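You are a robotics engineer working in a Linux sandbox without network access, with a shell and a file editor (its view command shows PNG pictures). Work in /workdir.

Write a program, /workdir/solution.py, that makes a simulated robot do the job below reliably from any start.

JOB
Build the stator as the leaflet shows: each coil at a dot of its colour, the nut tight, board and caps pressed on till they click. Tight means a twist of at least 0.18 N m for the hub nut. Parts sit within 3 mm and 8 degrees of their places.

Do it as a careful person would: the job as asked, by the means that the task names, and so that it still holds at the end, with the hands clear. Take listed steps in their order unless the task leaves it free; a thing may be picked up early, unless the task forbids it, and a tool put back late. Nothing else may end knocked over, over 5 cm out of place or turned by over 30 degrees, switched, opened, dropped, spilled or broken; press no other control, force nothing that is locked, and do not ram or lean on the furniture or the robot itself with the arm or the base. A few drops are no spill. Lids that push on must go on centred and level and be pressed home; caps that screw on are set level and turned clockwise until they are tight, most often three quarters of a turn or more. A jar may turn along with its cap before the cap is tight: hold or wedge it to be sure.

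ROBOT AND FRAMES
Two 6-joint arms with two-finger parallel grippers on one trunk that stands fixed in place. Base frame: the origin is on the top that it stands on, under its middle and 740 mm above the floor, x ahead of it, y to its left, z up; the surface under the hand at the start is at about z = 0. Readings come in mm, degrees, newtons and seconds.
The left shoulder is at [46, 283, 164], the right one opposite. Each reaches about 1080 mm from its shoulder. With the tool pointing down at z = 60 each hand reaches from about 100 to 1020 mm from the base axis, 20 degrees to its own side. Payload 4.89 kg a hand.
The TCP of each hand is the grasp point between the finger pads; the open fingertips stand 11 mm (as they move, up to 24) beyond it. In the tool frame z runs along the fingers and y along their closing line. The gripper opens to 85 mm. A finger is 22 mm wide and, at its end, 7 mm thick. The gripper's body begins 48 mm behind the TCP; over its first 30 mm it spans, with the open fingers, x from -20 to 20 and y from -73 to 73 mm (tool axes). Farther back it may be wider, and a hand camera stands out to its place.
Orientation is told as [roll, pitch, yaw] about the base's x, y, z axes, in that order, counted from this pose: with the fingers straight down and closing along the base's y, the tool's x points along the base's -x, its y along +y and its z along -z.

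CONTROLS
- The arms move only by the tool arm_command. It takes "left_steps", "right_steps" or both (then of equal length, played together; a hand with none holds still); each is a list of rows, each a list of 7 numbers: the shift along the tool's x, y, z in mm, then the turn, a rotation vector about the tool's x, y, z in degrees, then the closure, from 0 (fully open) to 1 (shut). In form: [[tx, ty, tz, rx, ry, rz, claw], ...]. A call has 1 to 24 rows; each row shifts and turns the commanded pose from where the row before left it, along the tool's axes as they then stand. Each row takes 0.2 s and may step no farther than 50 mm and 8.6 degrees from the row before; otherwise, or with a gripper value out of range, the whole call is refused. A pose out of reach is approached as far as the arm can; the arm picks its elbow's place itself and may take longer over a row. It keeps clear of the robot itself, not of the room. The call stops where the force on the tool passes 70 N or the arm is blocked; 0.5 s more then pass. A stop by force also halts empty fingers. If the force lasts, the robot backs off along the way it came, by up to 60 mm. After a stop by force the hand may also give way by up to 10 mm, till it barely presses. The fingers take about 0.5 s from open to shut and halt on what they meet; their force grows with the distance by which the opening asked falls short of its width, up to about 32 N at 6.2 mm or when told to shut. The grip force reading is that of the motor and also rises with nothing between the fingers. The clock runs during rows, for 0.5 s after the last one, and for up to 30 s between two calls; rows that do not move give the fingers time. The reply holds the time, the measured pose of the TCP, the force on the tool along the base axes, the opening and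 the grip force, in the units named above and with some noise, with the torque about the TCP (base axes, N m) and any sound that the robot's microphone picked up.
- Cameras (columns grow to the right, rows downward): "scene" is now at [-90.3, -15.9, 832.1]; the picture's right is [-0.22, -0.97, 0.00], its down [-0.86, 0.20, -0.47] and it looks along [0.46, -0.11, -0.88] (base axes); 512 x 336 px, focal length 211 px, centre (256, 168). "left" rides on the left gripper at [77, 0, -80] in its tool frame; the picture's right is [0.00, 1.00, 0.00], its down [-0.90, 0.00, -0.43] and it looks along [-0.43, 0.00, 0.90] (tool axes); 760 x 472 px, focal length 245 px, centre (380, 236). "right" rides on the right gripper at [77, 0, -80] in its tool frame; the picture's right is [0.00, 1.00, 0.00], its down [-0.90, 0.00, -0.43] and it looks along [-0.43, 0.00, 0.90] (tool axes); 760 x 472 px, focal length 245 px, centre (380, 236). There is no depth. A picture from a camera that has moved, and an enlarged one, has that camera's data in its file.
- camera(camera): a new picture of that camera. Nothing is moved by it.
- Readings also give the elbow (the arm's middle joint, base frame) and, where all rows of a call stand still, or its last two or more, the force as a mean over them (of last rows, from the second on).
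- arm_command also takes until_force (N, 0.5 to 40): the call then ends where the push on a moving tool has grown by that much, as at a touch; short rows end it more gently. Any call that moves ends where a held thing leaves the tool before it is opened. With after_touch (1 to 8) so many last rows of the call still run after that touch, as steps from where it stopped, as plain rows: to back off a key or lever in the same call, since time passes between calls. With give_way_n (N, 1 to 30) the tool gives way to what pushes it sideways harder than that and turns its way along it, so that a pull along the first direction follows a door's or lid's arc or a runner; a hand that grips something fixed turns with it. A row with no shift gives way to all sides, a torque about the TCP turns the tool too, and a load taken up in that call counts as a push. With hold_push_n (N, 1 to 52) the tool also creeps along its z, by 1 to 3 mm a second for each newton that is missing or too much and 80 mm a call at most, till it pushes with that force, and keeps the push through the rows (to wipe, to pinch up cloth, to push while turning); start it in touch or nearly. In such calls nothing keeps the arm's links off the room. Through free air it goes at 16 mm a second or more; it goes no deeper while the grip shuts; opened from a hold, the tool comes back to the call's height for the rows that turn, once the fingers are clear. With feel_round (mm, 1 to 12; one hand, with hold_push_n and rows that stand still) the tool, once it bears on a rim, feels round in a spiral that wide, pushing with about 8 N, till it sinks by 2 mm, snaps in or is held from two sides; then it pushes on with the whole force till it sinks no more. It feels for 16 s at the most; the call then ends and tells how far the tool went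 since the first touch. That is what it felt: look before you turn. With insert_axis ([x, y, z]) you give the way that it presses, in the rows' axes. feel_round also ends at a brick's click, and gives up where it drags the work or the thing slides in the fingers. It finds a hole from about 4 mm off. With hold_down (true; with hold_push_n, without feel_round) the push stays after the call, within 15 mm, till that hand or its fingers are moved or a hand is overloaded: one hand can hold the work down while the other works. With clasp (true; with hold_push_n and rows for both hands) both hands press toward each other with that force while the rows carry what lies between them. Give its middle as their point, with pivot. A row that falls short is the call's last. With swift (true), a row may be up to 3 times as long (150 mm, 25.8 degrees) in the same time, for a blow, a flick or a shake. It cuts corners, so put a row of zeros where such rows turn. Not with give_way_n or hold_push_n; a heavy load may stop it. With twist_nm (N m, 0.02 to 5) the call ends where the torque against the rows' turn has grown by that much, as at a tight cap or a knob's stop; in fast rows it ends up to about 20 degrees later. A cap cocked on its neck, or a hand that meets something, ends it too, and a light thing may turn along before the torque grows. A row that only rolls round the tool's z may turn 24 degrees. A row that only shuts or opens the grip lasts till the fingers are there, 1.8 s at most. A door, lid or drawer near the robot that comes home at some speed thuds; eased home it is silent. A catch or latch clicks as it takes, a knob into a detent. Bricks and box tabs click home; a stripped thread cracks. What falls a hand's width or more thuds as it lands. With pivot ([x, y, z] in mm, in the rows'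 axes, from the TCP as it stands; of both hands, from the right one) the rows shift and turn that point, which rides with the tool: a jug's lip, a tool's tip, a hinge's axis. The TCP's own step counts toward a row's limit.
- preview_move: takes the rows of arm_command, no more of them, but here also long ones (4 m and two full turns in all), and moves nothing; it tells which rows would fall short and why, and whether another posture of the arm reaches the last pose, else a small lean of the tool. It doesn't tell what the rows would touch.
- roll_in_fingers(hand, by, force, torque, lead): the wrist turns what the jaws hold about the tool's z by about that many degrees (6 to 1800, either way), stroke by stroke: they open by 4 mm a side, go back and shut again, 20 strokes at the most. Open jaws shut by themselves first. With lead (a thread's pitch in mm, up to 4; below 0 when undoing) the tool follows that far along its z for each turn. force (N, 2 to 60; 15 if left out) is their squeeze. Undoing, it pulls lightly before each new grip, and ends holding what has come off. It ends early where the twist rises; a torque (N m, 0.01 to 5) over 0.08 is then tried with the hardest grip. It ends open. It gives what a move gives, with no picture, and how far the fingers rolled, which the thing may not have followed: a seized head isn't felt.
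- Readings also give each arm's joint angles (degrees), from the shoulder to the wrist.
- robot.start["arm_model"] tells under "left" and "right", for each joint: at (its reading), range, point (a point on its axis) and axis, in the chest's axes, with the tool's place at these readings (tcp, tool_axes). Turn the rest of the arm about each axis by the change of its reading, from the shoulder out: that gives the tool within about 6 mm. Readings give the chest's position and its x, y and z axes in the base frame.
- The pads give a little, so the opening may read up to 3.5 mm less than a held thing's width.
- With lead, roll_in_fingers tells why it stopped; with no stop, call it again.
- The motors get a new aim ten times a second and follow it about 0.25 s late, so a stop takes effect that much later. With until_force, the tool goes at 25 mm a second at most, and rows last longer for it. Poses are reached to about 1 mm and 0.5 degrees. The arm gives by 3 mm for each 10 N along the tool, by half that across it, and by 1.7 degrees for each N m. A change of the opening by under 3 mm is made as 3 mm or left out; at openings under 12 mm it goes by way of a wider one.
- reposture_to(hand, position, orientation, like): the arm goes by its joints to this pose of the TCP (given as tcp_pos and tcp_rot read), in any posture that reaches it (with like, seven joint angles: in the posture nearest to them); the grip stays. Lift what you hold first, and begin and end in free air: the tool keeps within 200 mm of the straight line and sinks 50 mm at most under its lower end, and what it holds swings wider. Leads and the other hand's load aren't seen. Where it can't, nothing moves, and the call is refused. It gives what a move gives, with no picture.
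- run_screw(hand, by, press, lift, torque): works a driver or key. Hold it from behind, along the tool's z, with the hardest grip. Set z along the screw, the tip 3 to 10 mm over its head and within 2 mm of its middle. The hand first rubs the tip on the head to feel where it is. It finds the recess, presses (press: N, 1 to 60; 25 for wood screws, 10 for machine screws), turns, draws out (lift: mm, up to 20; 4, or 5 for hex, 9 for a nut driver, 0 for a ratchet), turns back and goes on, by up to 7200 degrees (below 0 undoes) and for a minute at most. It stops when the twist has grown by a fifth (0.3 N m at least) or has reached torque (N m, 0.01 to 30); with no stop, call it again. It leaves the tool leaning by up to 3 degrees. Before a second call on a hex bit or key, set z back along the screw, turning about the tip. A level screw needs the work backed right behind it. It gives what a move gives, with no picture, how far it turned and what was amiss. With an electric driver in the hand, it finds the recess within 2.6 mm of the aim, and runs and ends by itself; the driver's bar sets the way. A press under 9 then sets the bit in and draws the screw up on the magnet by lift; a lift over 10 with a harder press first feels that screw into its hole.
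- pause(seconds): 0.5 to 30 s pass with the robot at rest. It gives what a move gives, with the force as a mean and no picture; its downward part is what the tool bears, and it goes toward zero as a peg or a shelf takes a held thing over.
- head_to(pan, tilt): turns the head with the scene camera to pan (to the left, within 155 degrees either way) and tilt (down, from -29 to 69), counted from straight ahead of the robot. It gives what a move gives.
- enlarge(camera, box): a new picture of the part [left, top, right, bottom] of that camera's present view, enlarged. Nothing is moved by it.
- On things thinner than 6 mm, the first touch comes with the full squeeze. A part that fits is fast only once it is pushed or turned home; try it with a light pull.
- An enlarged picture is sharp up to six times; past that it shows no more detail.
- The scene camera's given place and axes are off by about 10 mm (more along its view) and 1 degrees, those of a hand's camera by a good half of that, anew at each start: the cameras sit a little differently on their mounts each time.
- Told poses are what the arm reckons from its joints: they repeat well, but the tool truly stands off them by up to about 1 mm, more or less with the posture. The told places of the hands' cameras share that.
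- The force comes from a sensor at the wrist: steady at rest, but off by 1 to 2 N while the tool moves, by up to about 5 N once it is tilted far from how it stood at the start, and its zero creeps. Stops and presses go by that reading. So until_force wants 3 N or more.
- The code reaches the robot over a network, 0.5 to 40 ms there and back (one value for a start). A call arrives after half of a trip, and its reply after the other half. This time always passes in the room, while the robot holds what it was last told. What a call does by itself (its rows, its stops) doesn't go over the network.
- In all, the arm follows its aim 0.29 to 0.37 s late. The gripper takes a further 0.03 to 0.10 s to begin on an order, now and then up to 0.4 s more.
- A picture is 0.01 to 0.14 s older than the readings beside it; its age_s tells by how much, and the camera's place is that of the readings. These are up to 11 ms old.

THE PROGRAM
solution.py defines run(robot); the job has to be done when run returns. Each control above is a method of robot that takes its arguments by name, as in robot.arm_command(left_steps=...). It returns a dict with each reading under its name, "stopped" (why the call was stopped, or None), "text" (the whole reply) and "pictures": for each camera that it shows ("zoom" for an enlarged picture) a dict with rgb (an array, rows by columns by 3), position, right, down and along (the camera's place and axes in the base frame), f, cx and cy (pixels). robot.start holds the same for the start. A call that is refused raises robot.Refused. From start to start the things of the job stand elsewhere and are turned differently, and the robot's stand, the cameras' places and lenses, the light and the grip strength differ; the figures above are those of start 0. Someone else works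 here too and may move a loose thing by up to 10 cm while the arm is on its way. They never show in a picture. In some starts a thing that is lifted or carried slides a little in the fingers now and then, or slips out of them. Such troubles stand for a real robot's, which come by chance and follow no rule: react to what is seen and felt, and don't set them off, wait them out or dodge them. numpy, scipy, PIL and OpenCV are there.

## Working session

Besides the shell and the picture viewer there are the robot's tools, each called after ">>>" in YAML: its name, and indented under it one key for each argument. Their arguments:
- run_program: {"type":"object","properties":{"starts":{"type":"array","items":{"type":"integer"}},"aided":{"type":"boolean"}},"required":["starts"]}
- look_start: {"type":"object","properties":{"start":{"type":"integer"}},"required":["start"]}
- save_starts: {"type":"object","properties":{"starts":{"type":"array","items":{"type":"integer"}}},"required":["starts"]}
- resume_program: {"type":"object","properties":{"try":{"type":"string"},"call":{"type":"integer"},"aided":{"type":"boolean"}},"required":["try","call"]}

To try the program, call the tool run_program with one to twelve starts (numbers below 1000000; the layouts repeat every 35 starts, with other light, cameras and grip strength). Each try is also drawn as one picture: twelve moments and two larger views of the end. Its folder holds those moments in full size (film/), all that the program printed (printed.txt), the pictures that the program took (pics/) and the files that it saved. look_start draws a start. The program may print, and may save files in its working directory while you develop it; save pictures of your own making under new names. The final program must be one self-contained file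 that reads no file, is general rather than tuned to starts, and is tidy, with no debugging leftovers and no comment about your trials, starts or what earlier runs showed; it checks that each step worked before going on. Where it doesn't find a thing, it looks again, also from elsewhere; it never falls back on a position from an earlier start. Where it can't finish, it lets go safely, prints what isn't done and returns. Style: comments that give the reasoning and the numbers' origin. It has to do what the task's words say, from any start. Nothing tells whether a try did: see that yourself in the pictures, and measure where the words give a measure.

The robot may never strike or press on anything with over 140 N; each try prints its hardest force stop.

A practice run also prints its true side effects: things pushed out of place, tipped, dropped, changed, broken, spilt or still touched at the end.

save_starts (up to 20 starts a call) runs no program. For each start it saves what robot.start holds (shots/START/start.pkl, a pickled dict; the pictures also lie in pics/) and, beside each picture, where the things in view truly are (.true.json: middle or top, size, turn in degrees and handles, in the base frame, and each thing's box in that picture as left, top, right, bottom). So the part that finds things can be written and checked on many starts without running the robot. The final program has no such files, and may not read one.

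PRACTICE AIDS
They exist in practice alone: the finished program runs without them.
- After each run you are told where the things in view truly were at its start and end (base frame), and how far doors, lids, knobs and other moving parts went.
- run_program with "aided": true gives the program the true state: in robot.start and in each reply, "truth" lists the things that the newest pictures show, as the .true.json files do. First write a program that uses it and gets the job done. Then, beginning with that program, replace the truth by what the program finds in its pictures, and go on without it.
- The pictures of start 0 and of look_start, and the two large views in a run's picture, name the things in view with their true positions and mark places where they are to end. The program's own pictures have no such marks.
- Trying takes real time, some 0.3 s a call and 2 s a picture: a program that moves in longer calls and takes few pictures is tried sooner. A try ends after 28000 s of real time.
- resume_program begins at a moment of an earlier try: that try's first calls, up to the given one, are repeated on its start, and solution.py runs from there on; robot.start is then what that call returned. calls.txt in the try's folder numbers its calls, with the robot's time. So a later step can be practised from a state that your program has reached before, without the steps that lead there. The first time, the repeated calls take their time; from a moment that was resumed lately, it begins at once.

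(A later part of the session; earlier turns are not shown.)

View /workdir/v/a.png

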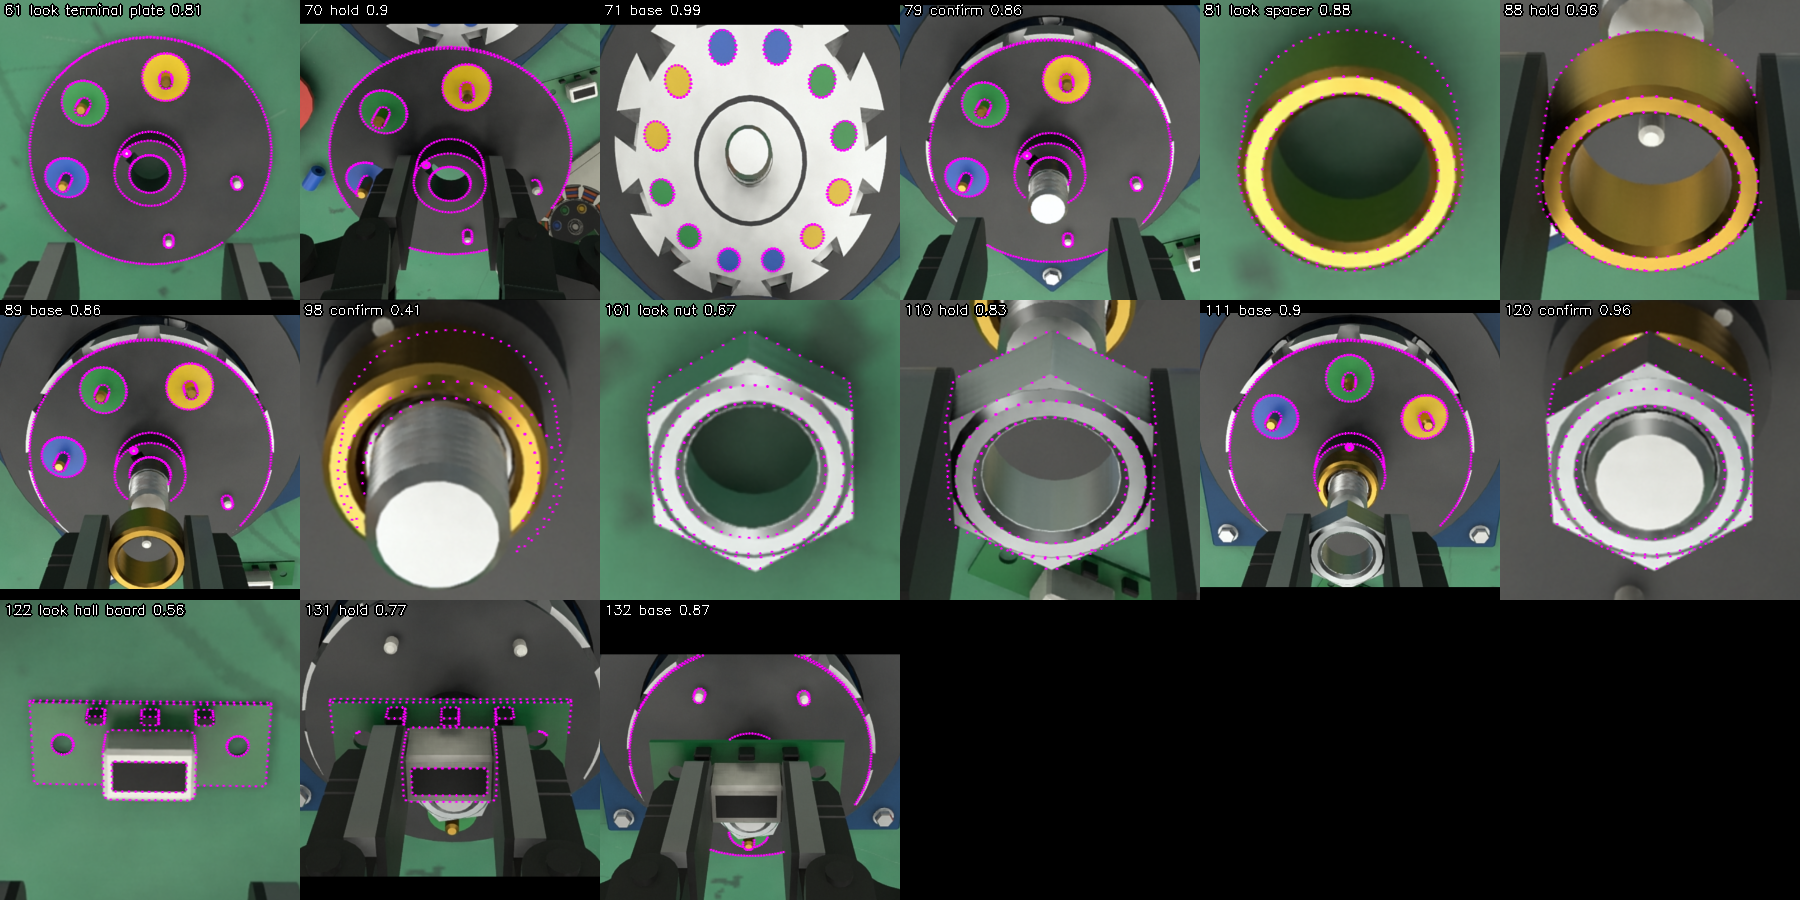

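```bash
cd /workdir; ls; wc -l src/*.py; cat build.sh opts.sh x_dev.py x_opts.py
```

```text
base.py
build.sh
cal0.py
cal1.py
dev.py
e0.npy
fitcaps.py
fits.py
fitshape.py
kin.py
lib.py
meas.py
meas2.py
mont.py
opts.sh
pics
q0.npy
runs
shots
solution.py
src
start0
t1.py
t2.py
t3.py
t4.py
t5.py
tab.py
v
x_dev.py
x_opts.py
x_survey.py
  101 src/10_head.py
    4 src/15_log.py
  172 src/20_shapes.py
  163 src/25_kinds.py
  240 src/30_view.py
  128 src/35_fixtures.py
   80 src/37_parts.py
  130 src/40_body.py
  146 src/50_room.py
  134 src/60_arm.py
  227 src/70_workplace.py
  335 src/80_builder.py
 1860 total
#!/bin/bash
cd /workdir; cat src/*.py > lib.py; if [ -n "$1" ]; then cat lib.py "$@" > solution.py; else cp lib.py solution.py; fi
#!/bin/bash
# opts.sh [run state] [UNTIL] [STOP]
cd /workdir
if [ -n "$1" ] && [ "$1" != - ]; then R="'/workdir/runs/$1/states/$2.pkl'"; python -c "import pickle;print('call',pickle.load(open($R,'rb'))['n'])"; else R=None; fi
echo "KEEP=True;STOP_ON_TROUBLE=${4:-True};RESUME=$R;UNTIL=${3:-99}" > x_opts.py
./build.sh x_dev.py


# ---- development harness ----
import pickle,time,os
np.set_printoptions(suppress=True,precision=2,linewidth=200)
try: exec(open('/workdir/x_opts.py').read())
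except FileNotFoundError: pass
ALLK={k.name:k for g in BY_SIZE for k in g}
class Counted:
    def __init__(s,r,n): s._r=r;s.n=n;s.start=r.start;s.Refused=r.Refused;s.clock=0;s.truth=None
    def __getattr__(s,name):
        f=getattr(s._r,name)
        def g(**k):
            s.n+=1;r=f(**k);s.clock=r.get('clock',s.clock)
            if r.get('truth'): s.truth=r['truth']
            st=r.get('stopped')
            if (st and 'as much as was asked' not in st and 'torque asked' not in st) or (r.get('heard') and 'snap' not in str(r.get('heard'))): print(f'   [{s.n}] {name} stopped={st} heard={r.get("heard")}')
            return r
        return g
G={}
class Abort(Exception): pass
def _overlay(v,shape,T,size=300):
    im=np.clip(v.rgb[:,:,::-1],0,255).astype(np.uint8).copy()
    ch=visible_edges(v,shape,T);u=v.pixels(apply(T,shape.points[ch]))
    c=v.pixels(apply(T,shape.corners));lo=c.min(0);hi=c.max(0);m=(lo+hi)/2;h=(hi-lo).max()*.62;k=size/2/h
    out=cv2.warpAffine(im,np.array([[k,0,size/2-k*m[0]],[0,k,size/2-k*m[1]]]),(size,size),flags=cv2.INTER_AREA)
    for p in (u-m)*k+size/2: cv2.circle(out,(int(p[0]*16),int(p[1]*16)),10,(255,0,255),-1,cv2.LINE_AA,4)
    return out
def log(*a,picture=None,fatal=False):
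    r=G['r'];f=lambda x:f'{x:.2f}' if isinstance(x,float) else str(x)
    print(f'[{r.n} {r.clock:.0f}s {time.time()-G["t"]:.0f}r]',*map(f,a))
    if picture:
        os.makedirs('fits',exist_ok=True);o=_overlay(*picture);t=f'{r.n} {a[0]} {a[1]} {a[2] if a[0]=="look" else ""}'
        cv2.putText(o,t,(4,14),0,.45,(0,0,0),3);cv2.putText(o,t,(4,14),0,.45,(255,255,255),1);cv2.imwrite(f'fits/{r.n:04d}_{a[0]}.png',o)
        v=picture[0];pickle.dump(dict(rgb=v.rgb.astype(np.float16),told=v.told,camera=v.camera,focal=v.focal,centre=v.centre,level=v.bench_level,unmasked=v.unmasked,pose=picture[2],what=a[:2],
            arms=[(x.pose,x.opening,x.hold and (x.hold.kind.name,x.hold.kind.grips.index(x.hold.grip),x.hold.pose)) for x in G['b'].arms],state=_state(G['b'],False)),open(f'fits/{r.n:04d}_{a[0]}.pkl','wb')) if globals().get('KEEP') else None
    if fatal and globals().get('STOP_ON_TROUBLE'): raise Abort()
def _state(b,full=True):
    d=dict(n=G['r'].n,hub=b.hub,leaflet=b.leaflet,trays=b.trays,spots=b.spots,loose=[(p.kind.name,p.pose) for p in b.loose],seated=[(SEATS.index(s),p.pose) for s,p in b.seated.items()])
    if full: d.update(ground=cv2.imencode('.png',b.ground.astype(np.uint16))[1],arms=[{k:v for k,v in a.__dict__.items() if k not in('robot','hold')} for a in b.arms])
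    return d
def _restore(b,d):
    b.hub,b.leaflet,b.trays,b.spots=d['hub'],d['leaflet'],d['trays'],d['spots']
    b.ground=cv2.imdecode(d['ground'],-1).astype(np.int16);b.fixtures=[(MAST_FOOT,np.eye(4)),(HUB,b.hub),(LEAFLET,b.leaflet)]
    b.loose=[Part(ALLK[n],T) for n,T in d['loose']];b.seated={SEATS[i]:Part(SEATS[i].kind,T) for i,T in d['seated']}
_Builder=Builder;_run=run
class Builder(_Builder):
    def __init__(s,robot):
        G['b']=s
        if G['d']:
            Arm.__init__=lambda a,robot,name:a.__dict__.update(G['d']['arms'][name=='right'],robot=robot,hold=None)
        super().__init__(robot)
        if G['d']:
            _restore(s,G['d'])
            for a in s.arms:
                if np.linalg.norm(a.pose[:3,3]-robot.start[a.name+'_tcp_pos'])>3: print('replay diverged');raise Abort()
    def set_up(s):
        if not G['d']: super().set_up()
    def survey(s):
        if not G['d'] or G.get('begun'): super().survey()
    def fill(s,seat):
        G['begun']=True
        if seat in s.seated or SEATS.index(seat) in globals().get('SKIP',()): return
        i=SEATS.index(seat);os.makedirs('states',exist_ok=True);pickle.dump(_state(s),open(f'states/{i}.pkl','wb'))
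        if i>=globals().get('UNTIL',99): raise Abort()
        log('=== seat',i,seat.name);super().fill(seat)
def run(robot):
    G['d']=pickle.load(open(RESUME,'rb')) if globals().get('RESUME') else None
    G['t']=time.time();G['r']=Counted(robot,G['d']['n'] if G['d'] else 0)
    try: _run(G['r'])
    except Abort: print('aborted')
    log('end')
KEEP=True;STOP_ON_TROUBLE=False;RESUME=None;UNTIL=99
SKIP=range(12)
```

```bash
cd /workdir; cat src/10_head.py src/15_log.py src/20_shapes.py src/25_kinds.py
```

```text
"""Builds the segmented stator of the leaflet.

Order of work, as on the leaflet: four yellow, four green and four blue coils, the terminal plate,
the spacer, the nut, the hall board and the three caps.

Every part goes through the same loop: find it, look at it again from just above, grip it, see how
it sits in the fingers, line it up with its seat in the same picture, push it home by feel, let go
and check it by eye. A part that lies on its side, or that no hand can take with the grip it needs
for assembly, is first stood upright on a free spot of the bench.

Units are mm, degrees, newtons and seconds. Poses are 4 x 4 matrices, in the base frame unless
said otherwise. The sizes of the parts were triangulated from close pictures of them.
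"""
import copy
import functools
import itertools
from dataclasses import dataclass

import cv2
import numpy as np
from scipy import ndimage
from scipy.optimize import least_squares
from scipy.sparse import csgraph
from scipy.spatial import ConvexHull
from scipy.spatial.transform import Rotation

X, Y, Z = np.eye(3)


class Trouble(Exception):
    """A step did not work. The message says what was seen or felt."""


class Lost(Trouble):
    """A part is not where it was thought to be; place tells where to look for it."""

    def __init__(self, message, place):
        super().__init__(message)
        self.place = place


# ---------------------------------------------------------------------------------------------
# Poses
# ---------------------------------------------------------------------------------------------

def make_pose(axes, place=(0, 0, 0)):
    pose = np.eye(4)
    pose[:3, :3] = axes
    pose[:3, 3] = place
    return pose


def shift(place):
    return make_pose(np.eye(3), place)


def turn(vector):
    """The turn by a rotation vector in degrees."""
    return make_pose(Rotation.from_rotvec(vector, degrees=True).as_matrix())


def nudge(six):
    """A shift (first three numbers) and a turn (last three) as one pose."""
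    return shift(six[:3]) @ turn(six[3:])


def inverse(pose):
    return make_pose(pose[:3, :3].T, -pose[:3, :3].T @ pose[:3, 3])


def apply(pose, points):
    return np.asarray(points, float) @ pose[:3, :3].T + pose[:3, 3]


def difference(start, end):
    """The six numbers that nudge start onto end, in start's own axes."""
    step = inverse(start) @ end
    return np.r_[step[:3, 3], Rotation.from_matrix(step[:3, :3]).as_rotvec(degrees=True)]


def apart(start, end):
    """The distance and the angle between two poses."""
    six = difference(start, end)
    return np.linalg.norm(six[:3]), np.linalg.norm(six[3:])


def unit(vectors):
    return vectors / (np.linalg.norm(vectors, axis=-1, keepdims=True) + 1e-12)


def polar(radius, angle, z=0.0):
    return np.array([radius * np.cos(np.radians(angle)), radius * np.sin(np.radians(angle)), z])


def heading(vector):
    return np.degrees(np.arctan2(vector[1], vector[0]))


DOWN = make_pose(np.diag([-1.0, 1.0, -1.0]))    # the tool at roll = pitch = yaw = 0


def log(*a, **k):
    pass


# ---------------------------------------------------------------------------------------------
# Shapes: each thing is a few convex pieces of one colour each
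# ---------------------------------------------------------------------------------------------

def box(x, y, z, bevel=0.0):
    """The corners of a box, given by its ranges; bevel breaks its edges."""
    low, high = np.transpose([x, y, z]).astype(float)
    insets = (1 - np.eye(3)) * bevel
    return np.array([corner for inset in insets
                     for corner in itertools.product(*zip(low + inset, high - inset))])


def lathe(profile, at=(0, 0), sides=24):
    """The corners of a round body about an upright axis; profile lists (radius, height)."""
    return np.array([polar(radius, angle, z) + [*at, 0] for radius, z in profile
                     for angle in np.arange(sides) * 360 / sides])


def spot(radius, z, at=(0, 0)):
    """A round mark or hole, drawn as a film on a level face."""
    return lathe([(radius, z - 0.05), (radius, z + 0.05)], at)


def upright_prism(outline, z):
    """A prism whose outline lists (x, y) for one side and is mirrored to the other."""
    return np.array([(x, side * y, h) for x, y in outline for side in (1, -1) for h in z])


class Shape:
    """Convex pieces, with points along their edges for matching against pictures."""

    def __init__(self, pieces):
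        self.colours = [colour for colour, _ in pieces]
        self.pieces = [corners for _, corners in pieces]
        self.corners = np.vstack(self.pieces)
        self.planes = []
        samples = []
        for number, corners in enumerate(self.pieces):
            hull = ConvexHull(corners)
            self.planes.append(np.unique(hull.equations.round(5), axis=0))
            for face, neighbours in enumerate(hull.neighbors):
                for opposite, other in enumerate(neighbours):
                    normals = hull.equations[[face, other], :3]
                    a, b = corners[np.delete(hull.simplices[face], opposite)]
                    length = np.linalg.norm(b - a)
                    if other < face or normals[0] @ normals[1] > 0.9999 or length < 0.3:
                        continue
                    count = int(np.ceil(length / 1.5))
                    samples += [(*(a + (b - a) * (k + 0.5) / count), *unit(b - a),
                                 *normals.ravel(), number) for k in range(count)]
        samples = np.array(samples)
        self.points, self.tangents = samples[:, 0:3], samples[:, 3:6]
        self.normals = samples[:, 6:12].reshape(-1, 2, 3)
        self.radius = np.linalg.norm(self.corners, axis=1).max()

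    def cast(self, pose, origin, targets):
        """For the rays from origin to targets: the first piece hit (-1 for none), and how far
        along the ray (1 is at the target)."""
        back = inverse(pose)
        origin = apply(back, origin)
        rays = (apply(back, targets) - origin).astype(np.float32)
        first, depth = np.full(len(rays), -1), np.full(len(rays), np.inf)
        near = np.flatnonzero(origin @ origin - (unit(rays) @ origin) ** 2 < self.radius ** 2)
        for number, planes in enumerate(self.planes if len(near) else []):
            slope = planes[:, :3].astype(np.float32) @ rays[near].T + np.float32(1e-9)
            reach = -(planes[:, :3] @ origin + planes[:, 3]).astype(np.float32)[:, None] / slope
            enter = np.where(slope < 0, reach, 0).max(0)
            hit = (enter < np.where(slope > 0, reach, np.inf).min(0)) & (enter < depth[near])
            first[near[hit]], depth[near[hit]] = number, enter[hit]
        return first, depth


def fingertip(opening):
    """How far the fingertips stand beyond the TCP, found by touching the bench."""
    return float(np.interp(opening, [0, 22, 40, 60, 85], [24.4, 24.3, 22.8, 19.2, 11.0]))


def finger_boxes(opening):
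    """The ranges of pad, backing and knuckle of the finger on the tool's +y side."""
    tip, face = fingertip(opening), opening / 2
    return [((-11, 11), (face, face + 7), (tip - 42, tip)),
            ((-10, 10), (face + 7, face + 13.5), (tip - 42, tip - 8)),
            ((-17, 17), (face, face + 27), (tip - 75, tip - 42))]


def finger_shape(opening):
    """The fingers as they hide things from the hand's own camera, a little oversize."""
    return Shape([("hand", box(np.add(x, [-1, 1]), np.add(y, [0, 1]), np.add(z, [-20, 0.7]))
                   * [1, side, 1]) for x, y, z in finger_boxes(opening) for side in (1, -1)])


def winding(x_ends, proud):
    """A stretch of a coil's winding: a rounded rectangle that grows toward the shoe."""
    corners = []
    for x in x_ends:
        radius, end = (np.interp(x, [-6.9, 11], sizes) + proud for sizes in ([7.2, 9.3], [21.6, 22.7]))
        for angle, y, z in itertools.product(range(0, 91, 15), (1, -1), (1, -1)):
            across, up, _ = polar(radius, angle) + [4.1, end - radius, 0]
            corners.append((x, y * across, z * up))
    return np.array(corners)


def coil_shape(colour):
    """x runs from the dovetail to the pole shoe, z along the dovetail."""
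    shoe = [(13.1, 18.1)] + [(17.6 - y * y / 158, y) for y in np.linspace(0, 18.1, 5)]
    return Shape([(colour, box((-9.0, -6.9), (-12.3, 12.3), (-23.9, 23.9), 0.5)),
                  (colour, box((11.0, 13.1), (-14.9, 14.9), (-23.9, 23.9), 0.5)),
                  ("copper", winding((-6.9, 11.0), 0.0)),
                  (colour, winding((-1.0, 5.1), 0.2)),
                  ("iron", upright_prism([(-18, 6.5), (-9, 3.5)], (-12, 12))),
                  ("iron", upright_prism(shoe, (-12, 12)))])


DOTS = ["yellow", "yellow", "green", "green", "blue", "blue"] * 2     # from the key, anticlockwise
DOT_PLACES = np.array([polar(36.5, 30 * number, 73) for number in range(12)])
KEY_PLACE = np.array([9.0, 0, 87])
DOT_RING = Shape([(colour, spot(4.7, 73, at[:2])) for colour, at in zip(DOTS, DOT_PLACES)])

# The hub on its fixture. x runs toward the key; the origin is on the bench.
HUB = Shape([("blue", box((-90, 90), (-90, 90), (0, 13))),
             ("dark", lathe([(77, 13), (77, 36)])),
             ("pale", lathe([(50, 49), (50, 73)])),
             ("steel", lathe([(7.4, 73), (7.4, 112)], sides=12))]
            + [("steel", lathe([(7, 13), (7, 19)], (x, y), 6)) for x in (-79, 79) for y in (-79, 79)])

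TRAY_FLOOR = 4
TRAY = Shape([("tray", box((-115, 115), (-80, 80), (0, TRAY_FLOOR)))]
             + [("tray", box((-115, 115), (66, 80), (0, 18)) * [1, side, 1]) for side in (1, -1)]
             + [("tray", box((101, 115), (-80, 80), (0, 18)) * [side, 1, 1]) for side in (1, -1)])

# The leaflet leans back along x from its lower edge, where the origin is. It is drawn as a stair,
# 6 mm oversize. The bench's back rail runs a little behind its stand.
LEAFLET_HALF, LEAFLET_TOP, RAIL = 210, np.array([149.0, 0, 265]), 235
LEAFLET = Shape([("paper", box((LEAFLET_TOP[0] * step / 30 - 6, 200), (-216, 216),
                               (0, LEAFLET_TOP[2] * (step + 1) / 30))) for step in range(30)])

# The foot of the camera mast, in the base frame.
MAST_FOOT = Shape([("mast", lathe([(60, 0), (60, 45)])), ("mast", box((-125, 71), (-23, 23), (0, 111)))])

STUDS = {"yellow": polar(36, -55), "green": polar(36, 0), "blue": polar(36, 55)}    # on the plate
PINS = np.array([(-31.0, 20, 0), (-31.0, -20, 0)])

# x runs toward the keyway; the origin is in the middle of the underside.
PLATE = Shape([("dark", lathe([(50, 0), (50, 2.8)], sides=48)), ("dark", lathe([(14, 2.8), (14, 13.9)])),
               ("hole", spot(8.1, 13.9)), ("pale", spot(1.2, 14, (12.4, 0)))]
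              + [(colour, spot(9, 3, at[:2])) for colour, at in STUDS.items()]
              + [("stud", lathe([(2.4, 3), (2.4, 11.9), (1.8, 12.6)], at[:2], 12)) for at in STUDS.values()]
              + [("pale", lathe([(2.1, 2.8), (2.1, 7.5), (1.4, 8.2)], at[:2], 12)) for at in PINS])

SPACER = Shape([("brass", lathe([(10.8, -6), (11.5, -5.3), (11.5, 5.3), (10.8, 6)]))]
               + [(colour, spot(radius, side * z)) for side in (1, -1)
                  for colour, radius, z in (("brass", 10.8, 6), ("hole", 9, 6.05))])

# Two of its flats face along y.
NUT = Shape([("pale", lathe([(12.7, -4.7), (12.7, 4.7)], sides=6)),
             ("pale", lathe([(10.1, -5.5), (11, -4.7), (11, 4.7), (10.1, 5.5)]))]
            + [(colour, spot(radius, side * z)) for side in (1, -1)
               for colour, radius, z in (("pale", 10.1, 5.5), ("hole", 8.1, 5.55))])

# The sensors are on the -x side; the origin is on the underside, between the holes.
BOARD = Shape([("green", box((-10, 10), (-27, 27), (0, 1.55))),
               ("pale", box((-4, 8), (-10, 10), (1.55, 14.6), 0.9)),
               ("dark", box((-1.5, 5.5), (-8, 8), (14.55, 14.7)))]
              + [("hole", spot(2.5, 1.55, (0, y))) for y in PINS[:, 1]]
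              + [("dark", box((-8.7, -6.8), (y - 1.9, y + 1.9), (1.55, 6.4))) for y in (-12, 0, 12)])


def cap_shape(colour):
    """The closed, chamfered end is up."""
    return Shape([(colour, lathe([(6.5, -10.5), (6.5, 9.05), (5.1, 10.5)])), ("hole", spot(2.9, -10.5))])


# ---------------------------------------------------------------------------------------------
# The kinds of parts: how they look, lie, are gripped and go in
# ---------------------------------------------------------------------------------------------

def spins(step, extent=360):
    return [turn(Z * angle) for angle in range(0, extent, step)]


@dataclass(eq=False)
class Grip:
    """A way to pinch a part. The frame's origin lies between the two faces, its y runs across
    them, and its z is up when the part is put down again."""
    frame: np.ndarray
    width: float
    face: tuple                         # half the size of a face, along the frame's x and z
    bite: float                         # how far below the origin the fingertips may go
    assembles: bool = True              # whether the part can be put in its seat with this grip

    @property
    def gape(self):
        return self.width + 13          # wide enough to go round a part that is 6 mm off

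    @property
    def release(self):
        return self.width + 8           # the gripper ignores much smaller changes

    def tool(self, lean, up, floor):
        """The tool's pose in the part's frame when it leans so far about the closing line, and
        the share of the faces that the pads then cover. The fingertips keep above a floor that
        is given by its upward direction and its level in the part's frame."""
        axes = self.frame @ turn(Y * lean) @ DOWN
        limits = [(up, floor), (self.frame[:3, 2], self.frame[:3, 2] @ self.frame[:3, 3] - self.bite)]
        x, z = np.meshgrid(*(np.linspace(-half, half, 9) for half in self.face))
        face = apply(inverse(axes) @ self.frame, np.column_stack([x.ravel(), 0 * x.ravel(), z.ravel()]))
        options = []
        # A leaning finger reaches down with one corner, so it may pay to hold the part off centre.
        for aside in (0, -3, 3, -6, 6, -9, 9):
            tips = apply(axes, box((aside - 11, aside + 11), (-self.gape / 2 - 7, self.gape / 2 + 7), (0, 0)))
            depth = min(((tips @ way).min() - level) / -(axes[:3, 2] @ way) for way, level in limits)
            cover = np.mean((np.abs(face[:, 0] - aside) < 11) & (face[:, 2] < depth)) - abs(aside) / 200
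            options.append((axes @ shift([aside, 0, depth - fingertip(self.width)]), cover))
        return max(options, key=lambda option: option[1])


def grips(symmetries, frame, *sizes, **more):
    """The same grip under each of a part's symmetries, and with the hand either way round."""
    return [Grip(symmetry @ frame @ flip, *sizes, **more) for symmetry in symmetries for flip in spins(180)]


@dataclass(eq=False)
class Kind:
    name: str
    shape: Shape
    marks: dict             # the colours that tell it, each with the least area (mm2) ever in sight
    downs: list             # the directions that may point down when it rests, the upright one first
    grips: list
    likenesses: list        # turns after which it looks and fits the same

    def gap(self, pose, other):
        """The distance and the angle between two poses of the part, its symmetries left aside."""
        return min((apart(pose @ likeness, other) for likeness in self.likenesses), key=lambda gap: gap[1])

    def standing(self, axes):
        """Its pose with these axes on a floor at the origin."""
        return make_pose(axes[:3, :3], -Z * (self.shape.corners @ axes[2, :3]).min())

    def rests(self):
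        """For each way to rest, its different poses on a floor at the origin, 10 degrees apart."""
        ways = []
        for down in unit(np.array(self.downs, float)):
            axis = np.cross(down, -Z)
            angle = np.degrees(np.arctan2(np.linalg.norm(axis), -down[2]))
            rest = self.standing(turn(unit(axis + 1e-9 * Y) * angle))
            poses = [rest]
            for spin in spins(10)[1:]:
                if self.gap(spin @ rest, rest)[1] < 8:
                    break
                poses.append(spin @ rest)
            ways.append(poses)
        return ways


AS_IS = [np.eye(4)]
ENDS = [np.eye(4), turn(X * 180)]       # either end up
COLOURS = ["yellow", "green", "blue"]


def either_end(turns):
    return [spin @ end for spin in turns for end in ENDS]


# A coil is taken by the end of its two flanges. The fingertips stay 2.5 mm above the dovetail,
# whose end is level with the top of the hub once the coil is home. One that has fallen on its
# shoe or dovetail is taken by the edges of the shoe.
COIL_GRIPS = (grips(ENDS, shift([2.05, 0, 19]) @ turn(Z * 90), 22.1, (11, 4.5), 4.5)
              + grips(ENDS, shift(X * 14), 36.2, (1, 12), 12, assembles=False))
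COILS = {colour: Kind(f"{colour} coil", coil_shape(colour), {colour: 60, "copper": 60},
                      [-Z, (-0.27, 0.96, 0), X, -X, (-0.8, 0, -0.6)], COIL_GRIPS, ENDS)
         for colour in COLOURS}

# On its stud a cap is held by its upper half, so that the fingers stay above the coils. One that
# stands on its head is first laid on its side.
CAP_GRIPS = (grips(spins(15, 180), shift(Z * 5), 13, (0, 4), 4.5)
             + grips(spins(15, 180), np.eye(4), 13, (0, 9), 9, assembles=False)
             + grips(spins(30), turn(Y * 90), 13, (9, 0), 5, assembles=False))
CAPS = {colour: Kind(f"{colour} cap", cap_shape(colour), {colour: 60}, [-Z, X, Z], CAP_GRIPS, spins(15))
        for colour in COLOURS}

TERMINAL_PLATE = Kind("terminal plate", PLATE, {"dark": 3000, "yellow": 60, "green": 40, "blue": 60}, [-Z],
                      grips(spins(15, 180), shift(Z * 9.5), 28, (0, 4), 4.5), AS_IS)
BRASS_SPACER = Kind("spacer", SPACER, {"brass": 50}, [-Z, X],
                    grips(either_end(spins(15, 180)), np.eye(4), 23, (0, 5), 4), either_end(spins(15)))
HUB_NUT = Kind("nut", NUT, {"pale": 70}, [-Z, Y],
               grips(either_end(spins(60, 180)), np.eye(4), 22, (6, 4.5), 3.5), either_end(spins(60)))

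# The board is taken by its connector, above the sensors; by its ends only to turn it over.
BOARD_GRIPS = (grips(AS_IS, shift([2, 0, 11]), 20, (5, 3), 3.5)
               + grips(AS_IS, turn(Y * 90), 54, (1, 10), 8, assembles=False))
HALL_BOARD = Kind("hall board", BOARD, {"pale": 50, "dark": 30}, [-Z, (0.99, 0, 0.16), (-0.92, 0, 0.39), Z],
                  BOARD_GRIPS, AS_IS)

BY_SIZE = [[TERMINAL_PLATE], list(COILS.values()), [HALL_BOARD, HUB_NUT, BRASS_SPACER, *CAPS.values()]]


@dataclass(eq=False)
class Part:
    kind: Kind
    pose: np.ndarray

    @property
    def thing(self):
        return self.kind.shape, self.pose


@dataclass(eq=False)
class Hold:
    """A part in the fingers; pose is in the tool's frame."""
    kind: Kind
    grip: Grip
    pose: np.ndarray


@dataclass(eq=False)
class Seat:
    """Where a part is to end, on the hub or on the plate."""
    name: str
    kind: Kind
    place: np.ndarray
    on_plate: bool = False
    catch: float = 0.0                  # how far above its seat it is stopped by its snap or thread


SEATS = [Seat(f"{colour} coil at dot {number + 1}", COILS[colour], turn(Z * 30 * number) @ shift([62, 0, 61]))
         for colour in COLOURS for number in range(12) if DOTS[number] == colour]
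SEATS += [Seat("terminal plate", TERMINAL_PLATE, shift(Z * 73)),
          Seat("spacer", BRASS_SPACER, shift(Z * 20), on_plate=True),
          Seat("nut", HUB_NUT, shift(Z * 31.5), on_plate=True, catch=12),
          Seat("hall board", HALL_BOARD, shift([-31, 0, 3]), on_plate=True, catch=2)]
SEATS += [Seat(f"{colour} cap", CAPS[colour], shift(STUDS[colour] + Z * 13.5), on_plate=True, catch=4)
          for colour in reversed(COLOURS)]
```

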